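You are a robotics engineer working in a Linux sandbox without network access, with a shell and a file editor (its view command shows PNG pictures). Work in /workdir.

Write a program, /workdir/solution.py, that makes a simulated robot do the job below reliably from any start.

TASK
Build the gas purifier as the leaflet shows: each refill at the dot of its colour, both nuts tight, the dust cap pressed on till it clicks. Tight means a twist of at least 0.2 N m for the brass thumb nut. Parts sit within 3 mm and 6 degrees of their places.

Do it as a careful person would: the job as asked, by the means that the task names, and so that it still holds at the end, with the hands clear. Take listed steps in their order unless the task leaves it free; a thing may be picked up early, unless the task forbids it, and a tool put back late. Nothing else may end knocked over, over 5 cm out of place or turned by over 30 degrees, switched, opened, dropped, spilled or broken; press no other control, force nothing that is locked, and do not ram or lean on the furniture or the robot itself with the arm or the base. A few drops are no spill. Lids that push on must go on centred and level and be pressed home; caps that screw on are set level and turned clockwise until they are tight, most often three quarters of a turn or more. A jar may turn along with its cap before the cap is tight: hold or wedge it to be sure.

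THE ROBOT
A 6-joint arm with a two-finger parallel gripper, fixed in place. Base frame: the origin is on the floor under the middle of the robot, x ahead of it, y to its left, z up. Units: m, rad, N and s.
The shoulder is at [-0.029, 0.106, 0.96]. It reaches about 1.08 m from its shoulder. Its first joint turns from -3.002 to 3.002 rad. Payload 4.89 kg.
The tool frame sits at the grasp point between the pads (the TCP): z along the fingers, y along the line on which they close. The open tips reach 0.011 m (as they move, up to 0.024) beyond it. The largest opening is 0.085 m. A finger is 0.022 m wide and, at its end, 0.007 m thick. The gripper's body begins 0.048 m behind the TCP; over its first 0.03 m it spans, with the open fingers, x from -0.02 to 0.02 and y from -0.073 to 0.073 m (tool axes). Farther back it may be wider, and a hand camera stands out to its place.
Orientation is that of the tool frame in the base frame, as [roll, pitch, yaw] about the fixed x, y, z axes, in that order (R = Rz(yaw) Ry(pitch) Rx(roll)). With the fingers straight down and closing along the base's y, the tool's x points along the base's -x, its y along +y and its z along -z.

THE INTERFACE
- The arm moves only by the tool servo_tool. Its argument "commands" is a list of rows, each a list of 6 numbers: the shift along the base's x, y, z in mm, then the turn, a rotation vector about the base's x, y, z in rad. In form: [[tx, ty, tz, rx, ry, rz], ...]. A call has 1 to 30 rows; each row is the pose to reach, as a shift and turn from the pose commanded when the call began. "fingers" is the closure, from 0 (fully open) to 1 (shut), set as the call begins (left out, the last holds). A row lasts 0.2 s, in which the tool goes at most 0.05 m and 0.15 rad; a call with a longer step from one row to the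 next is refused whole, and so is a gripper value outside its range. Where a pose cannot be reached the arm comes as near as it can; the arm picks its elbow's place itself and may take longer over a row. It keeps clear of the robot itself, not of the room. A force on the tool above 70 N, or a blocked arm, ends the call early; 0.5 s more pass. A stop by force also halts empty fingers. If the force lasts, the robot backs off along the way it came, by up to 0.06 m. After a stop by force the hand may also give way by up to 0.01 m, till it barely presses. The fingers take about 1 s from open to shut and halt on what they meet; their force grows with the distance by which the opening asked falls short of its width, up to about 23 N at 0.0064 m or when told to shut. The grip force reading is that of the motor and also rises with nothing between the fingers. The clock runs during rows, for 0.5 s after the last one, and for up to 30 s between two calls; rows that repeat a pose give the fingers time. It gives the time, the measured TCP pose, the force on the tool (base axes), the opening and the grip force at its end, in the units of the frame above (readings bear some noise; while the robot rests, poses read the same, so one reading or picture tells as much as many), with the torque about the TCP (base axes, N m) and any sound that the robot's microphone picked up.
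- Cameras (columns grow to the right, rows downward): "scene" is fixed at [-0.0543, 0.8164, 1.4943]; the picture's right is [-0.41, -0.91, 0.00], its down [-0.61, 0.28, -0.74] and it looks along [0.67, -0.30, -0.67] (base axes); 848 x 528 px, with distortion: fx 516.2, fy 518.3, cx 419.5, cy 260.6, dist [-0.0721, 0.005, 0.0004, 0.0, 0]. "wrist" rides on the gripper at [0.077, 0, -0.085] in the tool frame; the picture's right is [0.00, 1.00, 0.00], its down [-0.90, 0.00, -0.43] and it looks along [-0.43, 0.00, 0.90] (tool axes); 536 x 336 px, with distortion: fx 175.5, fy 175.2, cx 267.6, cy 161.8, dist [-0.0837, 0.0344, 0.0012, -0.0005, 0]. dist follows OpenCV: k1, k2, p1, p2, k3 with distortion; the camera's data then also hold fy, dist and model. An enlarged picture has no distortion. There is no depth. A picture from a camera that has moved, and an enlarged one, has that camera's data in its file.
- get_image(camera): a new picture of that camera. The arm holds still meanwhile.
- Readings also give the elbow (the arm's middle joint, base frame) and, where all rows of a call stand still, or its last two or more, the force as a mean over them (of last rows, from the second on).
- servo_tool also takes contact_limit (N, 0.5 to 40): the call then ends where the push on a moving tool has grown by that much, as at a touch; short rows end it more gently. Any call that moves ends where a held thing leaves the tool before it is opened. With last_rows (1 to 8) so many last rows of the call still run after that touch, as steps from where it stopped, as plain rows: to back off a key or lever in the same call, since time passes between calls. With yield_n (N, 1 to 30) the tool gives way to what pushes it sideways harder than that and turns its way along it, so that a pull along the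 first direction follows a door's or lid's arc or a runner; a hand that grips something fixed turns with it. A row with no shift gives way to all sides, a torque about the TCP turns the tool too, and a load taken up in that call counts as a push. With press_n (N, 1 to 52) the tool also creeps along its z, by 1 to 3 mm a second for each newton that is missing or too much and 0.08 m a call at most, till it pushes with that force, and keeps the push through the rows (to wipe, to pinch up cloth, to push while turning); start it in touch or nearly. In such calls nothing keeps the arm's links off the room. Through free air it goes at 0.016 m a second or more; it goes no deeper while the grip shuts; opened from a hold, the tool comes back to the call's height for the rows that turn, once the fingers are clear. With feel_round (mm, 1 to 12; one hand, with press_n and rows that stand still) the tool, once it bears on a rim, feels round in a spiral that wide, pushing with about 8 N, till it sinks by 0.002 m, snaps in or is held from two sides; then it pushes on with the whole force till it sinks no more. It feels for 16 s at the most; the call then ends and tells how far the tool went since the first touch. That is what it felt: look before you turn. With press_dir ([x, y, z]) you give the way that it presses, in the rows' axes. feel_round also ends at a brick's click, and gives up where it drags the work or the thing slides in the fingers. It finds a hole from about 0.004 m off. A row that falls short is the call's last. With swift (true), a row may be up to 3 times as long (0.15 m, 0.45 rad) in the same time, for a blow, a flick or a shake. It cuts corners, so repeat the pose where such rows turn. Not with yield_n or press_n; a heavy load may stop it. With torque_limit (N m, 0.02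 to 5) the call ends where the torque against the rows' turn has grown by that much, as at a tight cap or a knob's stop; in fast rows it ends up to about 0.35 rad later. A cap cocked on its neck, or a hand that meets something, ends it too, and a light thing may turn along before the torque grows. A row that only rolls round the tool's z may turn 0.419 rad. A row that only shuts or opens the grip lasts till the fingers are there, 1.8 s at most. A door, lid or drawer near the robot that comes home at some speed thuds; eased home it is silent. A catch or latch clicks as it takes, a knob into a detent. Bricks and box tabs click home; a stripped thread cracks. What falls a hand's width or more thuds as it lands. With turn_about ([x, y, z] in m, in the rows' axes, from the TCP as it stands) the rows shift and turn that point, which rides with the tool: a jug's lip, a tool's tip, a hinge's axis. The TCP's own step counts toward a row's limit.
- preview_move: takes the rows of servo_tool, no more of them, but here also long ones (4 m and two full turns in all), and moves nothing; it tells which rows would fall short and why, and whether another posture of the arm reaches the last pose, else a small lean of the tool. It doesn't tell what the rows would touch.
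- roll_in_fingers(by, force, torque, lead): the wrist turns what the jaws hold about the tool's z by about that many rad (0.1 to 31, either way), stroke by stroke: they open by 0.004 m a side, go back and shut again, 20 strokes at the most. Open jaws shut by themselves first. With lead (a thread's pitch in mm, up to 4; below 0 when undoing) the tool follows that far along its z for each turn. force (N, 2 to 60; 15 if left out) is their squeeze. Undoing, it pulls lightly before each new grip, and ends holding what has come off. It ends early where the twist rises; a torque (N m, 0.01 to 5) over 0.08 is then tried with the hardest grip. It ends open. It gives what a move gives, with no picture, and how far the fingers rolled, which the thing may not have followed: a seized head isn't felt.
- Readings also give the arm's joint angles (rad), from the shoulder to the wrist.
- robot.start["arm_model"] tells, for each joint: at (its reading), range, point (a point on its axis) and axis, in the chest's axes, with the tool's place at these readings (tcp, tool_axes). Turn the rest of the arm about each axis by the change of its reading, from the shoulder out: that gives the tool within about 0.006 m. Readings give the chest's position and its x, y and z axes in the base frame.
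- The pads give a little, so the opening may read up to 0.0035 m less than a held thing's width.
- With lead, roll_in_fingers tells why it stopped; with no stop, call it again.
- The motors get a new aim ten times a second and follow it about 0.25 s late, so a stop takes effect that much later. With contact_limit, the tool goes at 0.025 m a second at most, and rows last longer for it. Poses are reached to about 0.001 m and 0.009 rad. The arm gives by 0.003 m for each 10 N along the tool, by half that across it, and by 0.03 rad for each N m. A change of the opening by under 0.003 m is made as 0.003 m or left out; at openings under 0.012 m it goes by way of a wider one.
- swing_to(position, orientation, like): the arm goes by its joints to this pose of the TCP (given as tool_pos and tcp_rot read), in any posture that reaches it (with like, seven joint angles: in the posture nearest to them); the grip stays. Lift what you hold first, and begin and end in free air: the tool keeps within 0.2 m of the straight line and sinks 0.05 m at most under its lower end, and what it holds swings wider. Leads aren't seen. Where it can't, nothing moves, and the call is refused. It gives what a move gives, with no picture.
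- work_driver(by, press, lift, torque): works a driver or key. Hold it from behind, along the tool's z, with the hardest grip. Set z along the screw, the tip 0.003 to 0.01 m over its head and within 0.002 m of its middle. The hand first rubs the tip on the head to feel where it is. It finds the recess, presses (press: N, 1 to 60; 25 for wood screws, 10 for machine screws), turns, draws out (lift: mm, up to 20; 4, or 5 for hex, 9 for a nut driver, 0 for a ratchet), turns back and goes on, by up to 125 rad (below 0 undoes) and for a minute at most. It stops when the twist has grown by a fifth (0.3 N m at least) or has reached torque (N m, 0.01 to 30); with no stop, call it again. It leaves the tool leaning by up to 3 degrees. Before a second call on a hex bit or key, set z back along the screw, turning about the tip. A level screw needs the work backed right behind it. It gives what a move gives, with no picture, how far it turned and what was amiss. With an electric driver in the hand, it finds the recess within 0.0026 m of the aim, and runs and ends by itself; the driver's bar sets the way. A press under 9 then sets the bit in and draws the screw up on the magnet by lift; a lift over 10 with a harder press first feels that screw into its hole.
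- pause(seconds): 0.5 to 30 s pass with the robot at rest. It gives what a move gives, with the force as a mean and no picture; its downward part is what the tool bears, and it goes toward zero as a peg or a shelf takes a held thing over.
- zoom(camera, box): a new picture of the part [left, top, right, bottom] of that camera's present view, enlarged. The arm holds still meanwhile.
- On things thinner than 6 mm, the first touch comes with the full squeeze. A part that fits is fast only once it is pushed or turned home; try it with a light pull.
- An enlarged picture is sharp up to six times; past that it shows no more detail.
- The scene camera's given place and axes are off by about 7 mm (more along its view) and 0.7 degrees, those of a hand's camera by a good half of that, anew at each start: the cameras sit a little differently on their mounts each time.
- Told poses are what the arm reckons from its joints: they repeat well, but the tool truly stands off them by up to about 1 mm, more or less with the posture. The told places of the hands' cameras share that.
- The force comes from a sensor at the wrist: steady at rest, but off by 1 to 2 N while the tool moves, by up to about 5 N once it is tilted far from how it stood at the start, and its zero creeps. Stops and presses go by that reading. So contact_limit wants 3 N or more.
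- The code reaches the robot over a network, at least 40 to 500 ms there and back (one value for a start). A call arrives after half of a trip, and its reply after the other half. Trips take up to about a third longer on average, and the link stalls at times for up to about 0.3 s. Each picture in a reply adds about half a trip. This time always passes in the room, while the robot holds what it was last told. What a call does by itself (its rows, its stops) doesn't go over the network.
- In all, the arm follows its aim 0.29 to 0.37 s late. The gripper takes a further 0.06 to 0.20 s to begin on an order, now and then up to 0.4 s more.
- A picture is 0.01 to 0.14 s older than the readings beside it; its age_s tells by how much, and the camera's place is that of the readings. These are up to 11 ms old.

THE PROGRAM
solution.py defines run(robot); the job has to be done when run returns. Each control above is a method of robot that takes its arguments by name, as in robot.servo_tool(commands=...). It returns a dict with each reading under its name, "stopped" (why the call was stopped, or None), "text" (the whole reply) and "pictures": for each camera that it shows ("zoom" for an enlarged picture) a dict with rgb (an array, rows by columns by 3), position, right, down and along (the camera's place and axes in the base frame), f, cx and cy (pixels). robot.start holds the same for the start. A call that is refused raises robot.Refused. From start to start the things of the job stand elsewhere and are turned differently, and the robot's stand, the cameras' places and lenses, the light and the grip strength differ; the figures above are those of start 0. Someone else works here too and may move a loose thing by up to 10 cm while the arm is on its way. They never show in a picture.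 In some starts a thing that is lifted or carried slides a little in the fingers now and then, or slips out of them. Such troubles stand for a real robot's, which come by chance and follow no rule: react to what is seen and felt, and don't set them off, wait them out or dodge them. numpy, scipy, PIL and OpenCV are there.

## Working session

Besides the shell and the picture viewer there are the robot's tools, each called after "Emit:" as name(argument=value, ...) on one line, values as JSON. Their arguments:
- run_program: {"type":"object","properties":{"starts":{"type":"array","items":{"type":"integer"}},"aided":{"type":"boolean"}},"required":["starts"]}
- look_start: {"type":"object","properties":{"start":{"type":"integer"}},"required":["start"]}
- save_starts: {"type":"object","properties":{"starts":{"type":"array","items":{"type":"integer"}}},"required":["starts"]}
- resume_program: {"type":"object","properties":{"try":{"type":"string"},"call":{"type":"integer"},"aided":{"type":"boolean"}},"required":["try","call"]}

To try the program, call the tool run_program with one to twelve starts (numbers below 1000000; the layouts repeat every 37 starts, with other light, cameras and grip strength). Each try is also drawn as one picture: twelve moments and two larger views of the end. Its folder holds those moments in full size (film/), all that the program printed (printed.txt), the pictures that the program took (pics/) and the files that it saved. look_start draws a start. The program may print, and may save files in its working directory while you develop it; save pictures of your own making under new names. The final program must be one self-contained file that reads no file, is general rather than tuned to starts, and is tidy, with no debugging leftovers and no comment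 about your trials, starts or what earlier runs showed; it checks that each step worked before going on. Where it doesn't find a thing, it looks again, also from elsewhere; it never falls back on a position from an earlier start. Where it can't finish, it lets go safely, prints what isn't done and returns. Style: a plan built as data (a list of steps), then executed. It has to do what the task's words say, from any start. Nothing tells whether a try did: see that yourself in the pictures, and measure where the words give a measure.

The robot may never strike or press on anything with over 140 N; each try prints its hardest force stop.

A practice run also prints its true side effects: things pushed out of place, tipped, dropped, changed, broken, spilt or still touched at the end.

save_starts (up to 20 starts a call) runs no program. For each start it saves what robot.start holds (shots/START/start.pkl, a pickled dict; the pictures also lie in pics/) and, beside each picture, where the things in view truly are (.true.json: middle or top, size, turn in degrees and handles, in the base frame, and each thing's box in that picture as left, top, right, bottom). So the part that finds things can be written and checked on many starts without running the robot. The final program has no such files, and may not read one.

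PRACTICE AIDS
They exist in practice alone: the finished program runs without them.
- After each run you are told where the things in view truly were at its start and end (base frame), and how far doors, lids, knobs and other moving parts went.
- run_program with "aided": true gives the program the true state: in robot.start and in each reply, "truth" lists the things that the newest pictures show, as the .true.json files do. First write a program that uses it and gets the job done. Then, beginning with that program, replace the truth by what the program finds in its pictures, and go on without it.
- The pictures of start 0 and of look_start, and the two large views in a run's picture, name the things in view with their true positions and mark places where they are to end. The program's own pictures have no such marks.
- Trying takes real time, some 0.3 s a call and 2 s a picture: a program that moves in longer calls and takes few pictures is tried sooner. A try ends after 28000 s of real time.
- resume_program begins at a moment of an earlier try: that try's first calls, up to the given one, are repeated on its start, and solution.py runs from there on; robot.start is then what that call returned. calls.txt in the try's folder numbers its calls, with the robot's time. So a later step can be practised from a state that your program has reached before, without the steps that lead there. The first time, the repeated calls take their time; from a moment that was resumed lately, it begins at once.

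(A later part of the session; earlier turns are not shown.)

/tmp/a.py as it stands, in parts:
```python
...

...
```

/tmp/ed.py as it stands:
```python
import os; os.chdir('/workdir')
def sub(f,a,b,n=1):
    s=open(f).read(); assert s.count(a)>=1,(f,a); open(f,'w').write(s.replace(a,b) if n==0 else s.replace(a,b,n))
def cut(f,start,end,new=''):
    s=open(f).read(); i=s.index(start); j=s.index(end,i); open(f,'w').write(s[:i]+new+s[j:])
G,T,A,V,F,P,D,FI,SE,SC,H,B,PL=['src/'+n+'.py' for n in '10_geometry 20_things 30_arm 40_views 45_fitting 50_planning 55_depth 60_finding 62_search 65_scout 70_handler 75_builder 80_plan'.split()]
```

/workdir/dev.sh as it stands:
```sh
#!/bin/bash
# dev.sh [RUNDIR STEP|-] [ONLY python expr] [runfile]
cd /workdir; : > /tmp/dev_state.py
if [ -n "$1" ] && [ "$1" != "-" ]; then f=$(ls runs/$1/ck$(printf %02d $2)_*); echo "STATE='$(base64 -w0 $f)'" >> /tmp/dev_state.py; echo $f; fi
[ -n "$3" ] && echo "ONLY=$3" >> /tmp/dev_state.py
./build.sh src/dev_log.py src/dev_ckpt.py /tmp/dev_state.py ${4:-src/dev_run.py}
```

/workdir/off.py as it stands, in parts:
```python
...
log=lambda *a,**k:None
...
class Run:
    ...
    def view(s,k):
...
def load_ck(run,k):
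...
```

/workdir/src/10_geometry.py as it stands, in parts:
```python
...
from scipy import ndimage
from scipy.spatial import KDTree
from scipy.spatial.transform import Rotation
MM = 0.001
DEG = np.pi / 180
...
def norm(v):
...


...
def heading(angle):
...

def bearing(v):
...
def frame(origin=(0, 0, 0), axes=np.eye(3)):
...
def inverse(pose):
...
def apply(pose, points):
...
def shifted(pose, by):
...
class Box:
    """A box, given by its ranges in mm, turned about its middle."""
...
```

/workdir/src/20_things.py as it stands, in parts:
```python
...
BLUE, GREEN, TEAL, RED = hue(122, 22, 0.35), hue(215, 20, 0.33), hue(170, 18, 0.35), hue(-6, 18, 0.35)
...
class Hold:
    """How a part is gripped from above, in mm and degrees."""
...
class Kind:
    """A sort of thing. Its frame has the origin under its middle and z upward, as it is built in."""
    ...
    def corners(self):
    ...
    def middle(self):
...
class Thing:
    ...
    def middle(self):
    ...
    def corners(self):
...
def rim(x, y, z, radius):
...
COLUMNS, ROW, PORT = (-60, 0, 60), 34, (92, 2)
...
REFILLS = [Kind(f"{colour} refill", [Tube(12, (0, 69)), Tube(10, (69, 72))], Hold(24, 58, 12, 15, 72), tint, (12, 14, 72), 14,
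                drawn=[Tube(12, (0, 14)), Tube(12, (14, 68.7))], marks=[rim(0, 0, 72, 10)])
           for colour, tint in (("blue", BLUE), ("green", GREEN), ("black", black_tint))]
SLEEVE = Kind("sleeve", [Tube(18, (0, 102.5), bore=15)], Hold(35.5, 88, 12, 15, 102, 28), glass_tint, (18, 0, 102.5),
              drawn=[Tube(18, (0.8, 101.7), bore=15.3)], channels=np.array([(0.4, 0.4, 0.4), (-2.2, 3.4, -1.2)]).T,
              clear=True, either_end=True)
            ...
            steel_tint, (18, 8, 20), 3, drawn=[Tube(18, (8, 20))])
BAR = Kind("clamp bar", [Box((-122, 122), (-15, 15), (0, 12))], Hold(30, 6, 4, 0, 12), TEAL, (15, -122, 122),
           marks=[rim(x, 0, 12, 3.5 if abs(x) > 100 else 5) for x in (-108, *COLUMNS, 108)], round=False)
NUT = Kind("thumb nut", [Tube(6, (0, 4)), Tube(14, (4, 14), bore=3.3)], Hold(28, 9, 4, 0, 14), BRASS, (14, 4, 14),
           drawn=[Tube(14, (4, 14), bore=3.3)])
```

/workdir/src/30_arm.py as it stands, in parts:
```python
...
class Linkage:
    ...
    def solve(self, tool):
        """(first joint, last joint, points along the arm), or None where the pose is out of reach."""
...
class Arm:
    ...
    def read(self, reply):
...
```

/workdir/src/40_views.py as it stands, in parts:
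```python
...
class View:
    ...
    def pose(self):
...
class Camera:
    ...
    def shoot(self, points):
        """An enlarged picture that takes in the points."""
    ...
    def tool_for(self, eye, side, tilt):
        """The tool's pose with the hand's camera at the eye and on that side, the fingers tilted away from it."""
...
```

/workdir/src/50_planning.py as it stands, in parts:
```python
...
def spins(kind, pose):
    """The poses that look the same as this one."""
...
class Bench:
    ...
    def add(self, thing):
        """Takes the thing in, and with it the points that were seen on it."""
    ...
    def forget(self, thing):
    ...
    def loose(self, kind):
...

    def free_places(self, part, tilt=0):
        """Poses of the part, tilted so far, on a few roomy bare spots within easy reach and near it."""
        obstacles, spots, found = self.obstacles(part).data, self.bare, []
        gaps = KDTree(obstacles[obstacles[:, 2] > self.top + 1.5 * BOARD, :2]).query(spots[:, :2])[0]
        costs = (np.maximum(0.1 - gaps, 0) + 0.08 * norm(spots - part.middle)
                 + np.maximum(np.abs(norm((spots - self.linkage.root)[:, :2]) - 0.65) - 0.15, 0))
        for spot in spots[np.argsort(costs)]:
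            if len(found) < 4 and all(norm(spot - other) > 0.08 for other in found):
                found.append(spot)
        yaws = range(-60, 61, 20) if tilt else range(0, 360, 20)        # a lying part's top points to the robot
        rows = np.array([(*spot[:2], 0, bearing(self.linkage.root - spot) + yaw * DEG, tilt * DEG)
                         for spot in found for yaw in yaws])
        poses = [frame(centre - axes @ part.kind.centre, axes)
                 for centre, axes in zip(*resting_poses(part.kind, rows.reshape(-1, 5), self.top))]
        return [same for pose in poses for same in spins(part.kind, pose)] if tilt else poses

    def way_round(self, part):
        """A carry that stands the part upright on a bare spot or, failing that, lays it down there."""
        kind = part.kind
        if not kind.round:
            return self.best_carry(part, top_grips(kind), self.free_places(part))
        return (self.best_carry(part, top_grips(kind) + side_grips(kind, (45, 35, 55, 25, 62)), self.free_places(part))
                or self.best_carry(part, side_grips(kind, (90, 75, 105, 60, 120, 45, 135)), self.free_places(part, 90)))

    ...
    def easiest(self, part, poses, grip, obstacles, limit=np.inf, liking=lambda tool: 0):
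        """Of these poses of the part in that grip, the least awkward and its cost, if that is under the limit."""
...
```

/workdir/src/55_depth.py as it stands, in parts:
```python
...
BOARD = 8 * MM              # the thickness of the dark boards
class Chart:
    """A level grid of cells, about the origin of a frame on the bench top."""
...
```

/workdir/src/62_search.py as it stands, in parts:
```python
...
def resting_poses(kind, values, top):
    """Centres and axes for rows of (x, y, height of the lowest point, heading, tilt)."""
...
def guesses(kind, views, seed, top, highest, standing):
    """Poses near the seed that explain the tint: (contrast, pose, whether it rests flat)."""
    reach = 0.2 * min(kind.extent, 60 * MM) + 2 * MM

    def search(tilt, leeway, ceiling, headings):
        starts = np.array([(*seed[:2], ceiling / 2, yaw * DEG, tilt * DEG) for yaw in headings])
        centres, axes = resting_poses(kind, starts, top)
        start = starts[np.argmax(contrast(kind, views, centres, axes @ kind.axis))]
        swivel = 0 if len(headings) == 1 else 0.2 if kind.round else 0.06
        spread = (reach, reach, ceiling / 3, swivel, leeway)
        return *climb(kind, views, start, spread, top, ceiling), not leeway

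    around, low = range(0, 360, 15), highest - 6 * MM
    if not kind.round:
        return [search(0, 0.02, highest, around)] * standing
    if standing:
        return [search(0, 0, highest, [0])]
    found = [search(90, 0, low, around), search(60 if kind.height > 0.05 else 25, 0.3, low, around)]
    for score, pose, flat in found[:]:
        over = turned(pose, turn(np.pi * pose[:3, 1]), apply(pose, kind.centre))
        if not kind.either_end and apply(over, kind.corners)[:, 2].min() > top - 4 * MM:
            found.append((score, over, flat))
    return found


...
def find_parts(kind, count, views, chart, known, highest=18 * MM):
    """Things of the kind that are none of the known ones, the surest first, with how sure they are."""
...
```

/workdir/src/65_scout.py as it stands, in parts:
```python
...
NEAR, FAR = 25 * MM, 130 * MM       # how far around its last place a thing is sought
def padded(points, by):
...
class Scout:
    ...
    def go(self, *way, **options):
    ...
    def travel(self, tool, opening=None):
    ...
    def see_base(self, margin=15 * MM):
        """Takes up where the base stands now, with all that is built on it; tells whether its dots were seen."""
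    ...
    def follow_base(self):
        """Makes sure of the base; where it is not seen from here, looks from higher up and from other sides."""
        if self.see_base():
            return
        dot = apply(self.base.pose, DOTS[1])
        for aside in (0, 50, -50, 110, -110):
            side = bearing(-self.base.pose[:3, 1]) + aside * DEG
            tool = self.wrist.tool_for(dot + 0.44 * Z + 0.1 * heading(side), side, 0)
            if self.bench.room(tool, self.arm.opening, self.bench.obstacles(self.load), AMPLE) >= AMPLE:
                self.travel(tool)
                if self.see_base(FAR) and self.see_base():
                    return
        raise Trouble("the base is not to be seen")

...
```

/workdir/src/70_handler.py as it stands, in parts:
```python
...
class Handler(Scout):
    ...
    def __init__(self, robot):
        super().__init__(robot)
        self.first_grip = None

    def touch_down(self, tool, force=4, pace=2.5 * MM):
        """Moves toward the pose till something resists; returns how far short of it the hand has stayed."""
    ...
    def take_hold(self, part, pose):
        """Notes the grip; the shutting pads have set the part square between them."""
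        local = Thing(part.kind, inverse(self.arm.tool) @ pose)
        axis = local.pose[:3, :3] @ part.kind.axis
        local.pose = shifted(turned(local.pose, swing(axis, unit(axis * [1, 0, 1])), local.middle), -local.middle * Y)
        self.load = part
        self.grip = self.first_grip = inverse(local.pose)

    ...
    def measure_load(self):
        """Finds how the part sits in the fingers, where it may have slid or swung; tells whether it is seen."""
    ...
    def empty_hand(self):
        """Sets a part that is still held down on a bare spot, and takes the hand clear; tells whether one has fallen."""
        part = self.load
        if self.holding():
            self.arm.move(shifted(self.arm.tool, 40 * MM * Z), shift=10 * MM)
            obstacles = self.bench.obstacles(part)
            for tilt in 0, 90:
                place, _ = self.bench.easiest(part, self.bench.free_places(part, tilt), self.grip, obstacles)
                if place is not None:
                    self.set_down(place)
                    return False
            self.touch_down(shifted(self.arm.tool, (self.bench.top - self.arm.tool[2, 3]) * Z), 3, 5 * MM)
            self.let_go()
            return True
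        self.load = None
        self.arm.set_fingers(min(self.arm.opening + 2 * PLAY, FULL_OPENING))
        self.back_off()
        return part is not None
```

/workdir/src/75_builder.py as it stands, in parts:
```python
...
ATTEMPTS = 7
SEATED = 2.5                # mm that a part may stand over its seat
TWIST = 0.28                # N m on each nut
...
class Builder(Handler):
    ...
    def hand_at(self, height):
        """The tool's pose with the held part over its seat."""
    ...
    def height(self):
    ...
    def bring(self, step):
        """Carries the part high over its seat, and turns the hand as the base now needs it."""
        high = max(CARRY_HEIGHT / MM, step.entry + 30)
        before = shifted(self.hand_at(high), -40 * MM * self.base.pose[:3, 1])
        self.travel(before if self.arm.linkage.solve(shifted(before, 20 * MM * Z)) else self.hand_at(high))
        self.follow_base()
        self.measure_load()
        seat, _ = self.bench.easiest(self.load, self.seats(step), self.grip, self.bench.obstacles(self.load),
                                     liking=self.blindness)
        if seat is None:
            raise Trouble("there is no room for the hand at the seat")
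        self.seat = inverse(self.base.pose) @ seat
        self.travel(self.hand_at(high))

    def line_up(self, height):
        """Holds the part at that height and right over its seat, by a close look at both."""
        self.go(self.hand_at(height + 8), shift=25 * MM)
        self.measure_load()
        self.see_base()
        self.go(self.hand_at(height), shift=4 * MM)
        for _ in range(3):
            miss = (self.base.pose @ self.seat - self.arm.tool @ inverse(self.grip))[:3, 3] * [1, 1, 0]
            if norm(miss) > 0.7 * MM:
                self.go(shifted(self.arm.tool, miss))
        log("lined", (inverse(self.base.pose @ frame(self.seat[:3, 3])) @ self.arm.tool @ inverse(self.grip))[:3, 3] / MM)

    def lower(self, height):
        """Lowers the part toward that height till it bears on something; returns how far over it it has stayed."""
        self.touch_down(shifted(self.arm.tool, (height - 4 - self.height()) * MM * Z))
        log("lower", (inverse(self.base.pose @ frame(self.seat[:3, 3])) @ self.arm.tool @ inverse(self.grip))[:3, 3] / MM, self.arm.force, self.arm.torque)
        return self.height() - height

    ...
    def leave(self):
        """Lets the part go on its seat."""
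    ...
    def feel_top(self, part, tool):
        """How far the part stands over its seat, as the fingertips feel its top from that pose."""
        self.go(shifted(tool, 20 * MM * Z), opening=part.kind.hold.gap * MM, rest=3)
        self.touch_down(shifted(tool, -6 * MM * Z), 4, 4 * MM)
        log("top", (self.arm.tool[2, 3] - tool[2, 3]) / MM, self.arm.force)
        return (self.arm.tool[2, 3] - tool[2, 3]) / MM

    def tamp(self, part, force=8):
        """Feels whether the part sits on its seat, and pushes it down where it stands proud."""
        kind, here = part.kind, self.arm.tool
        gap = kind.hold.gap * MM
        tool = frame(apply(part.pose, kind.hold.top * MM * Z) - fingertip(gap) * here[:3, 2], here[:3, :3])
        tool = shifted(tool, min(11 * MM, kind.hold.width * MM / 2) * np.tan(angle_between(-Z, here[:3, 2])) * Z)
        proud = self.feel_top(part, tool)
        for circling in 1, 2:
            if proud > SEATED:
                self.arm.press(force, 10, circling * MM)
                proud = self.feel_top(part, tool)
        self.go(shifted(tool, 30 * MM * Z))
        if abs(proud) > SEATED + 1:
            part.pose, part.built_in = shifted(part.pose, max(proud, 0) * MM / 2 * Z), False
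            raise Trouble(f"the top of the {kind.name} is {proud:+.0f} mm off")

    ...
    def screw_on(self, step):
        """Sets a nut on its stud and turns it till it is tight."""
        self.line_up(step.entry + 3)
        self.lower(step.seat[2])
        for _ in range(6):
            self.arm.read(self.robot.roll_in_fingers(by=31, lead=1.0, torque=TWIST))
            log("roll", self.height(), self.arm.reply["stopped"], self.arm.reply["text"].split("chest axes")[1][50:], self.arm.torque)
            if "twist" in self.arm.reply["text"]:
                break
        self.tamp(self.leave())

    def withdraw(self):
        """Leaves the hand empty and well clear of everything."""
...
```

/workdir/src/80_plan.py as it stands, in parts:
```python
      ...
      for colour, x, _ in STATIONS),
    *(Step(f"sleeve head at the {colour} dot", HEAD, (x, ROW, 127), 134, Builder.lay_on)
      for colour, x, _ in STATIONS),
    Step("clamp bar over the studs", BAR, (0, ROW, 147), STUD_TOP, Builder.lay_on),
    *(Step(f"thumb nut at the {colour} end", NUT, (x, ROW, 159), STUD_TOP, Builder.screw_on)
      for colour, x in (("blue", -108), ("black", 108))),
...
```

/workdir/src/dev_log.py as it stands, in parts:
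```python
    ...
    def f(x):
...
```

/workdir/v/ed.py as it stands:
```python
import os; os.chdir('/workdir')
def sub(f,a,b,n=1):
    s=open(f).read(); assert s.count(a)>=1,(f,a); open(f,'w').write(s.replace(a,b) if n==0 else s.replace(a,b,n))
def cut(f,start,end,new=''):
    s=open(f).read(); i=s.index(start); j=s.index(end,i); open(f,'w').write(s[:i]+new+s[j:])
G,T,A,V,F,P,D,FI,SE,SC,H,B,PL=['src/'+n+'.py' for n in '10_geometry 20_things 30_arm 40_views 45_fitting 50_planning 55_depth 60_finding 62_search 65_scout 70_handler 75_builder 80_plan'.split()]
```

View /workdir/v/a.png

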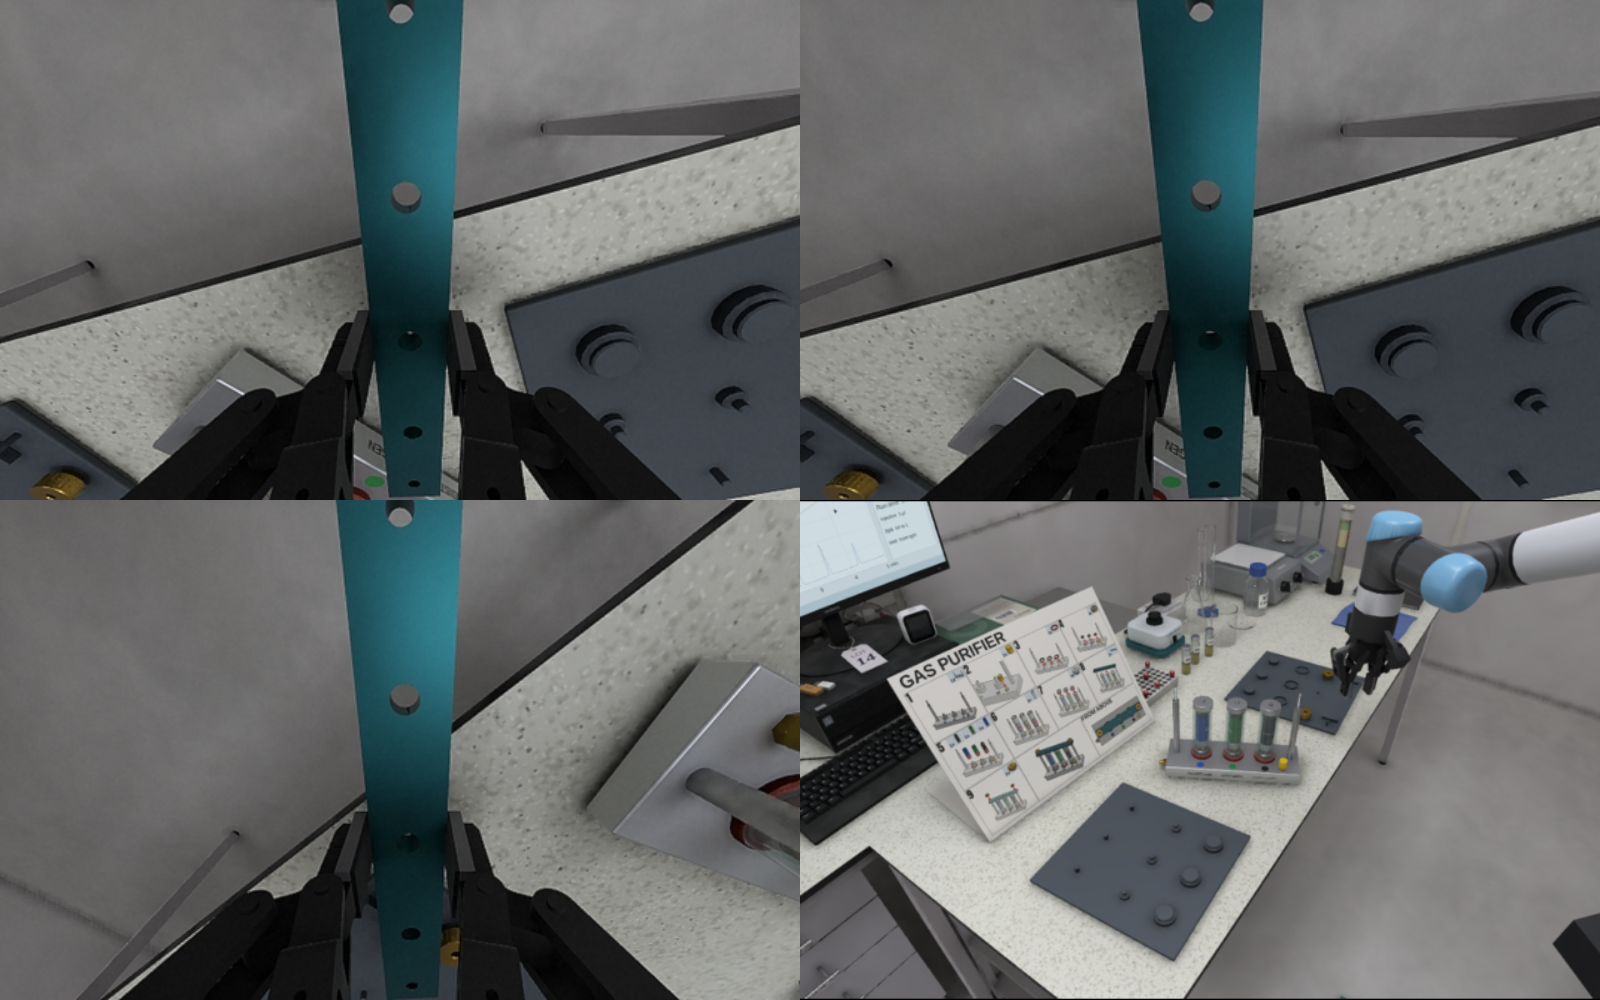

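```bash
cd /workdir; python3 - <<'EOF'
exec(open('/workdir/v/ed.py').read())
sub(T,'''BAR = Kind("clamp bar", [Box((-122, 122), (-15, 15), (0, 12))], Hold(30, 6, 4, 0, 12), TEAL, (15, -122, 122),
           marks=[rim(x, 0, 12, 3.5 if abs(x) > 100 else 5)''','''BAR = Kind("clamp bar", [Box((-122, 122), (-16, 16), (0, 12))], Hold(32, 6, 4, 0, 12), TEAL, (16, -122, 122),
           marks=[rim(x, 0, 12, 3.25 if abs(x) > 100 else 4.6)''')
sub(SE,'''        starts = np.array([(*seed[:2], ceiling / 2, yaw * DEG, tilt * DEG) for yaw in headings])
''','''        starts = np.array([(*(seed + along * MM * heading(yaw * DEG))[:2], ceiling / 2, yaw * DEG, tilt * DEG)
                           for yaw in headings for along in ([0] if kind.round else range(-100, 101, 10))])
''')
sub(SE,'''        return [search(0, 0.02, highest, around)] * standing''','''        return [search(0, 0.02, highest, range(0, 180, 5))] if standing else []''')
cut(P,'''    def free_places(''','''    def way_round(''','''    def free_places(self, part, tilt=0):
        """Poses of the part, tilted so far, on a few roomy bare spots within easy reach and away from the edge."""
        kind, obstacles, spots, found = part.kind, self.obstacles(part), self.bare, []
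        sides = ConvexHull(spots[:, :2]).equations

        def inland(points):
            return -(points[:, :2] @ sides[:, :2].T + sides[:, 2]).max(1)

        gaps = KDTree(obstacles.data[obstacles.data[:, 2] > self.top + 1.5 * BOARD, :2]).query(spots[:, :2])[0]
        costs = (np.maximum(0.1 - gaps, 0) + 0.08 * norm(spots - part.middle) + np.maximum(0.06 - inland(spots), 0) / 2
                 + np.maximum(np.abs(norm((spots - self.linkage.root)[:, :2]) - 0.65) - 0.15, 0))
        for spot in spots[np.argsort(costs)]:
            if len(found) < 5 and all(norm(spot - other) > 0.07 for other in found):
                found.append(spot)
        yaws = range(-60, 61, 20) if tilt else range(0, 360, 20)        # a lying part's top points to the robot
        rows = np.array([(*spot[:2], 0, bearing(self.linkage.root - spot) + yaw * DEG, tilt * DEG)
                         for spot in found for yaw in yaws])
        poses = [frame(centre - axes @ kind.centre, axes) for centre, axes in zip(*resting_poses(kind, rows, self.top))]
        poses = [pose for pose in poses if inland(apply(pose, kind.corners)).min() > -30 * MM
                 and obstacles.query(apply(pose, kind.skin), distance_upper_bound=6 * MM)[0].min() == np.inf]
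        return [same for pose in poses for same in spins(kind, pose)] if tilt else poses

''')
sub(G,'from scipy.spatial import KDTree','from scipy.spatial import ConvexHull, KDTree')
# put back where taken
sub(H,'''        self.first_grip = None
''','''        self.first_grip = self.taken_from = None
''')
sub(H,'''        self.load = part
        self.grip = self.first_grip''','''        self.load, self.taken_from = part, pose
        self.grip = self.first_grip''')
sub(H,'''            for tilt in 0, 90:
                place, _ = self.bench.easiest(part, self.bench.free_places(part, tilt), self.grip, obstacles)
''','''            for places in self.bench.free_places(part), [self.taken_from], self.bench.free_places(part, 90):
                place, _ = self.bench.easiest(part, places, self.grip, obstacles)
''')
sub(H,'''"""Sets a part that is still held down on a bare spot, and''','''"""Sets a part that is still held down where it is safe, and''')
# base with the bar in hand
sub(SC,'''        for aside in (0, 50, -50, 110, -110):
            side = bearing(-self.base.pose[:3, 1]) + aside * DEG
            tool = self.wrist.tool_for(dot + 0.44 * Z + 0.1 * heading(side), side, 0)
''','''        past_bar = 0.16 if self.load and self.load.kind is BAR else 0
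        for aside in (0, 50, -50, 110, -110):
            side = bearing(-self.base.pose[:3, 1]) + aside * DEG
            eye = dot + 0.44 * Z + 0.1 * heading(side) + past_bar * heading(side - np.copysign(np.pi / 2, aside))
            tool = self.wrist.tool_for(eye, side, 0)
''')
cut(B,'''        before = shifted(self.hand_at(high)''','''        self.follow_base()''','''        before = shifted(self.hand_at(high), -(40 if step.kind.round else 100) * MM * self.base.pose[:3, 1])
        self.travel(before if self.arm.linkage.solve(shifted(before, 20 * MM * Z)) else self.hand_at(high))
''')
cut(B,'''        self.see_base()
        self.go(self.hand_at(height), shift=4 * MM)''','''        log("lined"''','''        kind = self.load.kind
        if kind is not BAR:     # which hides the dots
            self.see_base()
        foot = kind.corners[kind.corners[:, 2] < MM]
        for _ in range(5):
            self.go(self.hand_at(height), shift=4 * MM)
            miss = apply((self.hand_at(height) - self.arm.tool) @ inverse(self.grip), foot)
            log("miss", norm(miss[:, :2]).max() / MM, np.ptp(miss[:, 2]) / MM)
            if norm(miss[:, :2]).max() < (0.8 if kind.round else 0.5) * MM:
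                break
''')
sub(B,'''self.touch_down(shifted(tool, -6 * MM * Z), 4, 4 * MM)
        log("top"''','''self.touch_down(shifted(tool, -7.5 * MM * Z), 4, 4 * MM)
        log("top"''')
sub(B,'''        if abs(proud) > SEATED + 1:''','''        if not -2 * SEATED < proud < SEATED:''')
sub(B,'''SEATED = 2.5 ''','''SEATED = 2.5 ''')
sub(PL,'''HEAD, (x, ROW, 127), 134''','''HEAD, (x, ROW, 125.5), 133.5''')
sub(PL,'''BAR, (0, ROW, 147)''','''BAR, (0, ROW, 145.5)''')
sub(PL,'''NUT, (x, ROW, 159)''','''NUT, (x, ROW, 157.5)''')
sub(B,'''        log("lower", (inverse(self.base.pose @ frame(self.seat[:3, 3]))''','''        log("lower", (inverse(self.base.pose @ frame(self.seat[:3, 3]))''')
cut(B,'''        for _ in range(6):
            self.arm.read(self.robot.roll''','''    def withdraw(''','''        self.measure_load()
        for _ in range(6):
            self.arm.read(self.robot.roll_in_fingers(by=31, lead=1.0, torque=TWIST))
            log("roll", self.height(), self.arm.reply["stopped"], self.arm.reply["text"].split("chest axes")[1][50:], self.arm.torque, [k for k in self.arm.reply], view=self.wrist.shoot(padded(apply(self.base.pose @ self.seat, NUT.corners), 0.03)))
            print(self.arm.reply["text"])
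            if "twist" in self.arm.reply["text"]:
                break
        self.tamp(self.leave())
        self.see_base()

''')
EOF
cat > v/t.py <<'EOF'
exec(open('/workdir/off.py').read())
for n,ks in ((7,(184,185,186)),(7,(191,192,193)),(12,(212,213,214)),(2,(198,199,200))):
    R=Run(f'042_start{n}'); B=load_ck(f'042_start{n}',16); bar=B.bench.loose(BAR)[0]; B.bench.forget(bar); views=[R.view(k) for k in ks]
    if n==12: bar.pose=shifted(bar.pose,[.007,-.03,0])
    r=BAR.extent+NEAR; t=time.time(); f=find_parts(BAR,1,views,Chart(frame(np.r_[bar.middle[:2],B.bench.top]),(r,r)),B.bench.things)
    print(n,[(round(s,2),np.round(x.middle/MM,1)) for s,x in f],round(time.time()-t,1))
    B.bench.add(f[0][1]); print(len(B.bench.free_places(f[0][1])))
    for k in (REFILLS[0],SLEEVE): print([np.round(p[:2,3],3) for p in B.bench.free_places(Thing(k,bar.pose))[::18]])
EOF
timeout 300 python3 v/t.py; echo "ATTEMPTS=2" > /tmp/a.py; cat src/dev_run.py >> /tmp/a.py; ./dev.sh - - "[16,17,18]" /tmp/a.py
```

```text
7 [(np.float64(1.82), array([711. , 155.1, 762. ]))] 0.5
4
[array([0.842, 0.162]), array([0.386, 0.523]), array([0.669, 0.522]), array([0.86 , 0.092]), array([0.397, 0.445])]
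[array([0.842, 0.162]), array([0.386, 0.523]), array([0.669, 0.522]), array([0.86 , 0.092]), array([0.397, 0.445])]
7 [(np.float64(1.81), array([710.9, 155.2, 762.2]))] 0.5
4
[array([0.842, 0.162]), array([0.386, 0.523]), array([0.669, 0.522]), array([0.86 , 0.092]), array([0.397, 0.445])]
[array([0.842, 0.162]), array([0.386, 0.523]), array([0.669, 0.522]), array([0.86 , 0.092]), array([0.397, 0.445])]
12 [(np.float64(1.85), array([ 452.5, -467.5,  756.2]))] 0.5
10
[array([ 0.523, -0.58 ]), array([ 0.595, -0.575]), array([ 0.498, -0.646]), array([ 0.508, -0.219]), array([ 0.571, -0.641])]
[array([ 0.523, -0.58 ]), array([ 0.595, -0.575]), array([ 0.498, -0.646]), array([ 0.508, -0.219]), array([ 0.571, -0.641])]
2 [(np.float64(1.76), array([753.8, 206.1, 766.1]))] 0.6
12
[array([0.529, 0.443]), array([0.491, 0.503]), array([0.56 , 0.377]), array([0.59 , 0.311]), array([0.458, 0.435])]
[array([0.529, 0.443]), array([0.491, 0.503]), array([0.56 , 0.377]), array([0.59 , 0.311]), array([0.458, 0.435])]
```

Emit:
run_program(starts=[2,7,12,16], aided=true)

```text
start 2: the program ran to its end; ended at 277 s after 138 calls; force stops 0; side effects: none; picture: runs/043_start2/film.png
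truly, at the start (base frame, m): purifier base middle [0.656, 0.51, 0.838], turned -65.0 degrees; red seal ring middle [0.331, 0.699, 0.768], turned -45.0 degrees; bronze frit middle [0.38, 0.749, 0.768], turned -45.0 degrees; blue moisture refill middle [0.55, 0.706, 0.794], turned -45.0 degrees; clear sleeve middle [0.98, 0.431, 0.801], turned -121.0 degrees; sleeve head middle [0.802, 0.398, 0.772], turned -118.0 degrees; red seal ring middle [0.384, 0.646, 0.768], turned -45.0 degrees; bronze frit middle [0.433, 0.695, 0.768], turned -45.0 degrees; green oxygen refill middle [0.468, 0.822, 0.794], turned -36.0 degrees; clear sleeve middle [0.806, 0.541, 0.801], turned 76.0 degrees; sleeve head middle [0.859, 0.308, 0.772], turned -45.0 degrees; red seal ring middle [0.437, 0.593, 0.768], turned -45.0 degrees; bronze frit middle [0.486, 0.642, 0.768], turned -45.0 degrees; black hydrocarbon refill middle [0.509, 0.778, 0.794], turned 168.0 degrees; clear sleeve middle [0.936, 0.32, 0.809], turned -101.0 degrees; sleeve head middle [0.912, 0.255, 0.772], turned -45.0 degrees
truly, at the end (base frame, m): purifier base middle [0.656, 0.51, 0.838], turned -65.0 degrees; red seal ring middle [0.331, 0.699, 0.768], turned -45.0 degrees; bronze frit middle [0.38, 0.749, 0.768], turned -45.0 degrees; blue moisture refill middle [0.55, 0.706, 0.794], turned -45.0 degrees; clear sleeve middle [0.98, 0.431, 0.801], turned -121.0 degrees; sleeve head middle [0.802, 0.398, 0.772], turned -118.0 degrees; red seal ring middle [0.384, 0.646, 0.768], turned -45.0 degrees; bronze frit middle [0.433, 0.695, 0.768], turned -45.0 degrees; green oxygen refill middle [0.468, 0.822, 0.794], turned -36.0 degrees; clear sleeve middle [0.806, 0.541, 0.801], turned 76.0 degrees; sleeve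 head middle [0.859, 0.308, 0.772], turned -45.0 degrees; red seal ring middle [0.437, 0.593, 0.768], turned -45.0 degrees; bronze frit middle [0.486, 0.642, 0.768], turned -45.0 degrees; black hydrocarbon refill middle [0.509, 0.778, 0.794], turned 168.0 degrees; clear sleeve middle [0.936, 0.32, 0.809], turned -101.0 degrees; sleeve head middle [0.912, 0.255, 0.772], turned -45.0 degrees
1.658, 1.578, 0.024]
elbow: [0.31, 0.205, 1.236]
chest position: [-0.0001, -0.0001, 0.96]
chest axes: [[1.0, 0.0, 0.0], [0.0, 1.0, 0.0], [0.0, 0.0, 1.0]]
fingers rolled: 0.0
strokes: 0
stopped: the jaws are shut, and hold nothing
t: 215.0
tool_pos: [0.6159, 0.6032, 0.9528]
tcp_rot: [-3.134, -0.014, -2.501]
contact_force: [1.4, 0.0, 0.6]
mean force: [1.41, 0.12, 0.49]
torque: [0.0, 0.21, -0.02]
opening: 0.0
grasp_force: 33.0
joint angles: [0.665, 0.864, 0.0, 0.81, 1.658, 1.578, 0.024]
elbow: [0.31, 0.205, 1.236]
chest position: [-0.0001, -0.0001, 0.96]
chest axes: [[1.0, 0.0, 0.0], [0.0, 1.0, 0.0], [0.0, 0.0, 1.0]]
fingers rolled: 0.0
strokes: 0
stopped: the jaws are shut, and hold nothing
t: 217.5
tool_pos: [0.6159, 0.6032, 0.9528]
tcp_rot: [-3.135, -0.014, -2.503]
contact_force: [1.3, 0.2, 0.7]
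mean force: [1.37, 0.15, 0.51]
torque: [-0.03, 0.2, -0.01]
opening: 0.0
grasp_force: 33.4
joint angles: [0.665, 0.864, 0.0, 0.81, 1.658, 1.578, 0.024]
elbow: [0.31, 0.205, 1.236]
chest position: [-0.0001, -0.0001, 0.96]
chest axes: [[1.0, 0.0, 0.0], [0.0, 1.0, 0.0], [0.0, 0.0, 1.0]]
fingers rolled: 0.0
strokes: 0
stopped: the jaws are shut, and hold nothing
t: 219.9
tool_pos: [0.6159, 0.6033, 0.9528]
tcp_rot: [-3.135, -0.014, -2.503]
contact_force: [1.3, 0.3, 0.8]
mean force: [1.38, 0.15, 0.55]
torque: [-0.05, 0.19, -0.02]
opening: 0.0
grasp_force: 32.9
joint angles: [0.665, 0.864, 0.0, 0.81, 1.658, 1.578, 0.024]
elbow: [0.31, 0.205, 1.236]
chest position: [-0.0001, -0.0001, 0.96]
chest axes: [[1.0, 0.0, 0.0], [0.0, 1.0, 0.0], [0.0, 0.0, 1.0]]
fingers rolled: 0.0
strokes: 0
stopped: the jaws are shut, and hold nothing
t: 222.4
tool_pos: [0.6159, 0.6033, 0.9528]
tcp_rot: [-3.135, -0.014, -2.503]
contact_force: [1.3, 0.3, 0.5]
mean force: [1.38, 0.15, 0.57]
torque: [-0.05, 0.19, -0.01]
opening: 0.0
grasp_force: 32.8
joint angles: [0.665, 0.864, 0.0, 0.81, 1.658, 1.578, 0.024]
elbow: [0.31, 0.205, 1.236]
chest position: [-0.0001, -0.0001, 0.96]
chest axes: [[1.0, 0.0, 0.0], [0.0, 1.0, 0.0], [0.0, 0.0, 1.0]]
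fingers rolled: 0.0
strokes: 0
stopped: the jaws are shut, and hold nothing
thumb nut at the blue end: the top of the thumb nut is +6 mm off
thumb nut at the blue end: the thumb nut is not where it was seen
Traceback (most recent call last):
  File "solution.py", line 2015, in run
    B.carry_out(step)
    ~~~~~~~~~~~^^^^^^
  File "solution.py", line 1711, in carry_out
    raise Trouble(f"{ATTEMPTS} attempts have failed")
<run_path>.Trouble: 2 attempts have failed

start 7: the program ran to its end; ended at 678 s after 178 calls; force stops 0; side effects: none; picture: runs/043_start7/film.png
truly, at the start (base frame, m): purifier base middle [0.534, 0.521, 0.838], turned -86.0 degrees; red seal ring middle [0.224, 0.73, 0.768], turned -42.0 degrees; bronze frit middle [0.271, 0.782, 0.768], turned -42.0 degrees; blue moisture refill middle [0.435, 0.827, 0.794], turned -4.0 degrees; clear sleeve middle [0.938, 0.247, 0.801], turned -9.0 degrees; sleeve head middle [0.747, 0.412, 0.772], turned -154.0 degrees; red seal ring middle [0.28, 0.68, 0.768], turned -42.0 degrees; bronze frit middle [0.327, 0.732, 0.768], turned -42.0 degrees; green oxygen refill middle [0.371, 0.84, 0.794], turned 47.0 degrees; clear sleeve middle [0.862, 0.463, 0.801], turned 7.0 degrees; sleeve head middle [0.726, 0.356, 0.772], turned 40.0 degrees; red seal ring middle [0.336, 0.63, 0.768], turned -42.0 degrees; bronze frit middle [0.383, 0.682, 0.768], turned -42.0 degrees; black hydrocarbon refill middle [0.387, 0.799, 0.794], turned -42.0 degrees; clear sleeve middle [0.947, 0.375, 0.801], turned 21.0 degrees; sleeve head middle [0.836, 0.32, 0.772], turned 170.0 degrees
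truly, at the end (base frame, m): purifier base middle [0.534, 0.521, 0.838], turned -86.0 degrees; red seal ring middle [0.224, 0.73, 0.768], turned -42.0 degrees; bronze frit middle [0.271, 0.782, 0.768], turned -42.0 degrees; blue moisture refill middle [0.435, 0.827, 0.794], turned -4.0 degrees; clear sleeve middle [0.938, 0.247, 0.801], turned -9.0 degrees; sleeve head middle [0.747, 0.412, 0.772], turned -154.0 degrees; red seal ring middle [0.28, 0.68, 0.768], turned -42.0 degrees; bronze frit middle [0.327, 0.732, 0.768], turned -42.0 degrees; green oxygen refill middle [0.371, 0.84, 0.794], turned 47.0 degrees; clear sleeve middle [0.862, 0.463, 0.801], turned 7.0 degrees; sleeve head middle [0.726, 0.356, 0.772], turned 40.0 degrees; red seal ring middle [0.336, 0.63, 0.768], turned -42.0 degrees; bronze frit middle [0.383, 0.682, 0.768], turned -42.0 degrees; black hydrocarbon refill middle [0.387, 0.799, 0.794], turned -42.0 degrees; clear sleeve middle [0.947, 0.375, 0.801], turned 21.0 degrees; sleeve head middle [0.836, 0.32, 0.772], turned 169.0 degrees
ngers rolled: 17.628
strokes: 7
t: 400.2
tool_pos: [0.5313, 0.622, 0.9608]
tcp_rot: [3.135, 0.011, 1.271]
contact_force: [-0.2, -0.2, -0.1]
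mean force: [0.0, -0.2, 0.03]
torque: [0.05, -0.07, 0.01]
opening: 0.0405
grasp_force: 0.0
joint angles: [0.752, 0.737, 0.0, 1.019, 1.749, 1.581, 2.625]
elbow: [0.2631, 0.2001, 1.275]
chest position: [-0.0, 0.0, 0.9599]
chest axes: [[1.0, 0.0, 0.0], [0.0, 1.0, 0.0], [0.0, 0.0, 1.0]]
fingers rolled: 15.708
strokes: 6
t: 463.5
tool_pos: [0.5308, 0.6221, 0.9622]
tcp_rot: [3.131, 0.012, 1.26]
contact_force: [0.1, -0.2, -0.2]
mean force: [0.02, -0.21, -0.09]
torque: [0.05, -0.02, 0.01]
opening: 0.0392
grasp_force: 0.1
joint angles: [0.756, 0.735, 0.0, 1.018, 1.745, 1.585, 2.635]
elbow: [0.2631, 0.2001, 1.275]
chest position: [-0.0, 0.0, 0.9599]
chest axes: [[1.0, 0.0, 0.0], [0.0, 1.0, 0.0], [0.0, 0.0, 1.0]]
fingers rolled: 15.708
strokes: 6
t: 527.4
tool_pos: [0.5305, 0.623, 0.9631]
tcp_rot: [3.133, 0.012, 1.258]
contact_force: [-0.1, -0.1, -0.2]
mean force: [-0.13, -0.07, -0.18]
torque: [0.03, -0.07, 0.01]
opening: 0.0405
grasp_force: 0.0
joint angles: [0.756, 0.737, 0.0, 1.011, 1.74, 1.585, 2.639]
elbow: [0.2629, 0.201, 1.2752]
chest position: [-0.0, 0.0, 0.9599]
chest axes: [[1.0, 0.0, 0.0], [0.0, 1.0, 0.0], [0.0, 0.0, 1.0]]
fingers rolled: 15.708
strokes: 6
t: 591.0
tool_pos: [0.5301, 0.6238, 0.9626]
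tcp_rot: [3.126, 0.017, 1.251]
contact_force: [-0.3, -0.9, -0.4]
mean force: [-0.26, -0.48, 0.24]
torque: [0.14, -0.07, 0.02]
opening: 0.0405
grasp_force: 0.0
joint angles: [0.759, 0.74, 0.0, 1.007, 1.738, 1.592, 2.649]
elbow: [0.2631, 0.202, 1.2742]
chest position: [-0.0, 0.0, 0.9599]
chest axes: [[1.0, 0.0, 0.0], [0.0, 1.0, 0.0], [0.0, 0.0, 1.0]]
fingers rolled: 15.708
strokes: 6
t: 654.4
tool_pos: [0.5293, 0.6224, 0.9636]
tcp_rot: [3.126, 0.026, 1.252]
contact_force: [-0.4, -0.3, -0.1]
mean force: [-0.25, -0.34, 0.06]
torque: [0.06, -0.1, 0.02]
opening: 0.0392
grasp_force: 0.2
joint angles: [0.761, 0.74, 0.0, 1.004, 1.726, 1.597, 2.651]
elbow: [0.2631, 0.202, 1.2742]
chest position: [-0.0, 0.0, 0.9599]
chest axes: [[1.0, 0.0, 0.0], [0.0, 1.0, 0.0], [0.0, 0.0, 1.0]]
fingers rolled: 15.708
strokes: 6
thumb nut at the blue end: the top of the thumb nut is +21 mm off
Traceback (most recent call last):
  File "solution.py", line 2015, in run
    B.carry_out(step)
    ~~~~~~~~~~~^^^^^^
  File "solution.py", line 1711, in carry_out
    raise Trouble(f"{ATTEMPTS} attempts have failed")
<run_path>.Trouble: 2 attempts have failed

start 12: the program ran to its end; ended at 592 s after 281 calls; force stops 0; side effects: none; picture: runs/043_start12/film.png
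truly, at the start (base frame, m): purifier base middle [0.611, -0.119, 0.838], turned -21.0 degrees; red seal ring middle [0.525, 0.265, 0.768], turned -90.0 degrees; bronze frit middle [0.595, 0.265, 0.768], turned -90.0 degrees; blue moisture refill middle [0.692, 0.079, 0.794], turned -91.0 degrees; clear sleeve middle [0.792, -0.411, 0.801], turned 150.0 degrees; sleeve head middle [0.625, -0.315, 0.772], turned -90.0 degrees; red seal ring middle [0.525, 0.19, 0.768], turned -90.0 degrees; bronze frit middle [0.595, 0.19, 0.768], turned -90.0 degrees; green oxygen refill middle [0.76, 0.355, 0.786], turned -143.0 degrees; clear sleeve middle [0.745, -0.559, 0.801], turned 171.0 degrees; sleeve head middle [0.625, -0.39, 0.772], turned -90.0 degrees; red seal ring middle [0.525, 0.115, 0.768], turned -90.0 degrees; bronze frit middle [0.595, 0.115, 0.768], turned -90.0 degrees; black hydrocarbon refill middle [0.717, 0.195, 0.794], turned -77.0 degrees; clear sleeve middle [0.713, -0.427, 0.809], turned 152.0 degrees; sleeve head middle [0.625, -0.465, 0.772], turned -90.0 degrees
truly, at the end (base frame, m): purifier base middle [0.611, -0.119, 0.838], turned -21.0 degrees; red seal ring middle [0.525, 0.265, 0.768], turned -90.0 degrees; bronze frit middle [0.595, 0.265, 0.768], turned -90.0 degrees; blue moisture refill middle [0.692, 0.079, 0.794], turned -91.0 degrees; clear sleeve middle [0.792, -0.411, 0.801], turned 150.0 degrees; sleeve head middle [0.625, -0.315, 0.772], turned -90.0 degrees; red seal ring middle [0.525, 0.19, 0.768], turned -90.0 degrees; bronze frit middle [0.595, 0.19, 0.768], turned -90.0 degrees; green oxygen refill middle [0.76, 0.355, 0.786], turned -143.0 degrees; clear sleeve middle [0.745, -0.559, 0.801], turned 171.0 degrees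; sleeve head middle [0.625, -0.39, 0.772], turned -90.0 degrees; red seal ring middle [0.525, 0.115, 0.768], turned -90.0 degrees; bronze frit middle [0.595, 0.115, 0.768], turned -90.0 degrees; black hydrocarbon refill middle [0.717, 0.195, 0.794], turned -77.0 degrees; clear sleeve middle [0.713, -0.427, 0.809], turned 152.0 degrees; sleeve head middle [0.625, -0.465, 0.772], turned -90.0 degrees
944, 1.487, -0.454]
elbow: [0.2371, -0.0811, 1.338]
chest position: [-0.0001, 0.0, 0.9599]
chest axes: [[1.0, 0.0, 0.0], [0.0, 1.0, 0.0], [0.0, 0.0, 1.0]]
fingers rolled: 0.0
strokes: 0
stopped: the jaws are shut, and hold nothing
t: 455.1
tool_pos: [0.7196, -0.1583, 0.9552]
tcp_rot: [3.066, 0.04, 3.13]
contact_force: [0.2, -0.1, 0.5]
mean force: [0.46, 0.02, 0.25]
torque: [0.0, 0.04, -0.02]
opening: 0.0
grasp_force: 28.1
joint angles: [-0.464, 0.475, 0.0, 1.468, 1.944, 1.487, -0.454]
elbow: [0.2371, -0.0811, 1.338]
chest position: [-0.0001, 0.0, 0.9599]
chest axes: [[1.0, 0.0, 0.0], [0.0, 1.0, 0.0], [0.0, 0.0, 1.0]]
fingers rolled: 0.0
strokes: 0
stopped: the jaws are shut, and hold nothing
t: 457.5
tool_pos: [0.7196, -0.1583, 0.9552]
tcp_rot: [3.066, 0.04, 3.13]
contact_force: [0.3, 0.0, 0.3]
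mean force: [0.48, 0.07, 0.23]
torque: [0.0, 0.07, -0.01]
opening: 0.0
grasp_force: 29.0
joint angles: [-0.464, 0.475, 0.0, 1.468, 1.944, 1.487, -0.454]
elbow: [0.2371, -0.0811, 1.338]
chest position: [-0.0001, 0.0, 0.9599]
chest axes: [[1.0, 0.0, 0.0], [0.0, 1.0, 0.0], [0.0, 0.0, 1.0]]
fingers rolled: 0.0
strokes: 0
stopped: the jaws are shut, and hold nothing
t: 459.8
tool_pos: [0.7196, -0.1583, 0.9552]
tcp_rot: [3.066, 0.04, 3.13]
contact_force: [0.5, 0.2, 0.3]
mean force: [0.47, 0.06, 0.21]
torque: [-0.04, 0.09, -0.02]
opening: 0.0
grasp_force: 28.6
joint angles: [-0.464, 0.475, 0.0, 1.468, 1.944, 1.487, -0.454]
elbow: [0.2371, -0.0811, 1.338]
chest position: [-0.0001, 0.0, 0.9599]
chest axes: [[1.0, 0.0, 0.0], [0.0, 1.0, 0.0], [0.0, 0.0, 1.0]]
fingers rolled: 0.0
strokes: 0
stopped: the jaws are shut, and hold nothing
t: 462.2
tool_pos: [0.7196, -0.1583, 0.9552]
tcp_rot: [3.066, 0.04, 3.13]
contact_force: [0.4, -0.1, 0.2]
mean force: [0.45, 0.06, 0.19]
torque: [0.0, 0.07, -0.01]
opening: 0.0
grasp_force: 28.8
joint angles: [-0.464, 0.475, 0.0, 1.468, 1.944, 1.487, -0.454]
elbow: [0.2371, -0.0811, 1.338]
chest position: [-0.0001, 0.0, 0.9599]
chest axes: [[1.0, 0.0, 0.0], [0.0, 1.0, 0.0], [0.0, 0.0, 1.0]]
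fingers rolled: 0.0
strokes: 0
stopped: the jaws are shut, and hold nothing
thumb nut at the black end: the top of the thumb nut is +7 mm off
thumb nut at the black end: no loose thumb nut is to be seen
Traceback (most recent call last):
  File "solution.py", line 2015, in run
    B.carry_out(step)
    ~~~~~~~~~~~^^^^^^
  File "solution.py", line 1711, in carry_out
    raise Trouble(f"{ATTEMPTS} attempts have failed")
<run_path>.Trouble: 2 attempts have failed

start 16: the program ran to its end; ended at 613 s after 156 calls; force stops 0; side effects: none; picture: runs/043_start16/film.png
truly, at the start (base frame, m): purifier base middle [0.62, 0.51, 0.838], turned -106.0 degrees; red seal ring middle [0.316, 0.683, 0.768], turned -41.0 degrees; bronze frit middle [0.362, 0.736, 0.768], turned -41.0 degrees; blue moisture refill middle [0.529, 0.769, 0.794], turned 103.0 degrees; clear sleeve middle [0.838, 0.566, 0.801], turned -153.0 degrees; sleeve head middle [0.781, 0.377, 0.772], turned 167.0 degrees; red seal ring middle [0.373, 0.634, 0.768], turned -41.0 degrees; bronze frit middle [0.419, 0.687, 0.768], turned -41.0 degrees; green oxygen refill middle [0.427, 0.837, 0.794], turned 167.0 degrees; clear sleeve middle [0.91, 0.492, 0.801], turned -99.0 degrees; sleeve head middle [0.854, 0.297, 0.772], turned -41.0 degrees; red seal ring middle [0.43, 0.585, 0.768], turned -41.0 degrees; bronze frit middle [0.475, 0.638, 0.768], turned -41.0 degrees; black hydrocarbon refill middle [0.468, 0.804, 0.794], turned -39.0 degrees; clear sleeve middle [0.994, 0.411, 0.801], turned 41.0 degrees; sleeve head middle [0.911, 0.248, 0.772], turned -41.0 degrees
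truly, at the end (base frame, m): purifier base middle [0.619, 0.51, 0.838], turned -106.0 degrees; red seal ring middle [0.316, 0.683, 0.768], turned -41.0 degrees; bronze frit middle [0.362, 0.736, 0.768], turned -41.0 degrees; blue moisture refill middle [0.529, 0.769, 0.794], turned 103.0 degrees; clear sleeve middle [0.838, 0.566, 0.801], turned -153.0 degrees; sleeve head middle [0.781, 0.377, 0.772], turned 167.0 degrees; red seal ring middle [0.373, 0.634, 0.768], turned -41.0 degrees; bronze frit middle [0.419, 0.687, 0.768], turned -41.0 degrees; green oxygen refill middle [0.427, 0.837, 0.794], turned 167.0 degrees; clear sleeve middle [0.91, 0.492, 0.801], turned -99.0 degrees; sleeve head middle [0.854, 0.297, 0.772], turned -41.0 degrees; red seal ring middle [0.43, 0.585, 0.768], turned -41.0 degrees; bronze frit middle [0.475, 0.638, 0.768], turned -41.0 degrees; black hydrocarbon refill middle [0.468, 0.804, 0.794], turned -39.0 degrees; clear sleeve middle [0.994, 0.411, 0.801], turned 41.0 degrees; sleeve head middle [0.911, 0.248, 0.772], turned -41.0 degrees
int angles: [0.654, 0.909, 0.0, 0.771, 1.731, 1.623, 2.695]
elbow: [0.3221, 0.209, 1.221]
chest position: [0.0002, -0.0001, 0.96]
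chest axes: [[1.0, 0.0, 0.0], [0.0, 1.0, 0.0], [0.0, 0.0, 1.0]]
fingers rolled: 15.708
strokes: 6
t: 357.4
tool_pos: [0.649, 0.6057, 0.941]
tcp_rot: [3.141, 0.075, 2.936]
contact_force: [0.2, 0.4, 0.2]
mean force: [0.32, 0.55, 0.14]
torque: [-0.04, 0.04, -0.02]
opening: 0.0396
grasp_force: 0.1
joint angles: [0.656, 0.908, 0.0, 0.777, 1.733, 1.628, 0.862]
elbow: [0.321, 0.21, 1.2219]
chest position: [0.0002, -0.0001, 0.96]
chest axes: [[1.0, 0.0, 0.0], [0.0, 1.0, 0.0], [0.0, 0.0, 1.0]]
fingers rolled: 5.358
strokes: 5
stopped: the twist at the wrist rose to the torque asked for
t: 455.0
tool_pos: [0.5898, 0.3976, 0.9423]
tcp_rot: [-3.133, -0.005, 0.937]
contact_force: [0.0, 1.5, -0.4]
mean force: [0.09, 1.59, -0.27]
torque: [-0.21, -0.01, -0.04]
opening: 0.0403
grasp_force: 0.1
joint angles: [0.436, 0.461, 0.0, 1.522, 1.983, 1.56, 2.641]
elbow: [0.2281, 0.0861, 1.3411]
chest position: [0.0002, -0.0001, 0.96]
chest axes: [[1.0, 0.0, 0.0], [0.0, 1.0, 0.0], [0.0, 0.0, 1.0]]
fingers rolled: 17.628
strokes: 7
t: 517.8
tool_pos: [0.5895, 0.3978, 0.941]
tcp_rot: [3.14, -0.008, 0.932]
contact_force: [0.7, 0.7, 0.7]
mean force: [0.88, 0.77, 0.56]
torque: [-0.09, 0.09, -0.06]
opening: 0.0396
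grasp_force: 0.0
joint angles: [0.44, 0.459, 0.0, 1.529, 1.997, 1.567, 2.649]
elbow: [0.227, 0.0862, 1.3409]
chest position: [0.0002, -0.0001, 0.96]
chest axes: [[1.0, 0.0, 0.0], [0.0, 1.0, 0.0], [0.0, 0.0, 1.0]]
fingers rolled: 15.708
strokes: 6
t: 591.2
tool_pos: [0.5897, 0.3977, 0.941]
tcp_rot: [3.129, 0.002, 2.979]
contact_force: [0.8, 1.4, 0.3]
mean force: [0.73, 1.32, 0.38]
torque: [-0.2, 0.1, -0.03]
opening: 0.0396
grasp_force: 0.1
joint angles: [0.436, 0.457, 0.0, 1.531, 1.998, 1.562, 0.6]
elbow: [0.227, 0.0862, 1.3409]
chest position: [0.0002, -0.0001, 0.96]
chest axes: [[1.0, 0.0, 0.0], [0.0, 1.0, 0.0], [0.0, 0.0, 1.0]]
fingers rolled: 9.704
strokes: 8
t: 603.9
tool_pos: [0.5895, 0.3978, 0.941]
tcp_rot: [3.131, 0.002, 2.907]
contact_force: [0.5, 1.6, 0.0]
mean force: [0.45, 1.57, -0.18]
torque: [-0.22, 0.07, -0.03]
opening: 0.0396
grasp_force: 0.1
joint angles: [0.438, 0.457, 0.0, 1.531, 1.997, 1.564, 0.672]
elbow: [0.227, 0.0862, 1.3409]
chest position: [0.0002, -0.0001, 0.96]
chest axes: [[1.0, 0.0, 0.0], [0.0, 1.0, 0.0], [0.0, 0.0, 1.0]]
fingers rolled: 0.017
strokes: 2
stopped: the twist at the wrist rose to the torque asked for
all done
```

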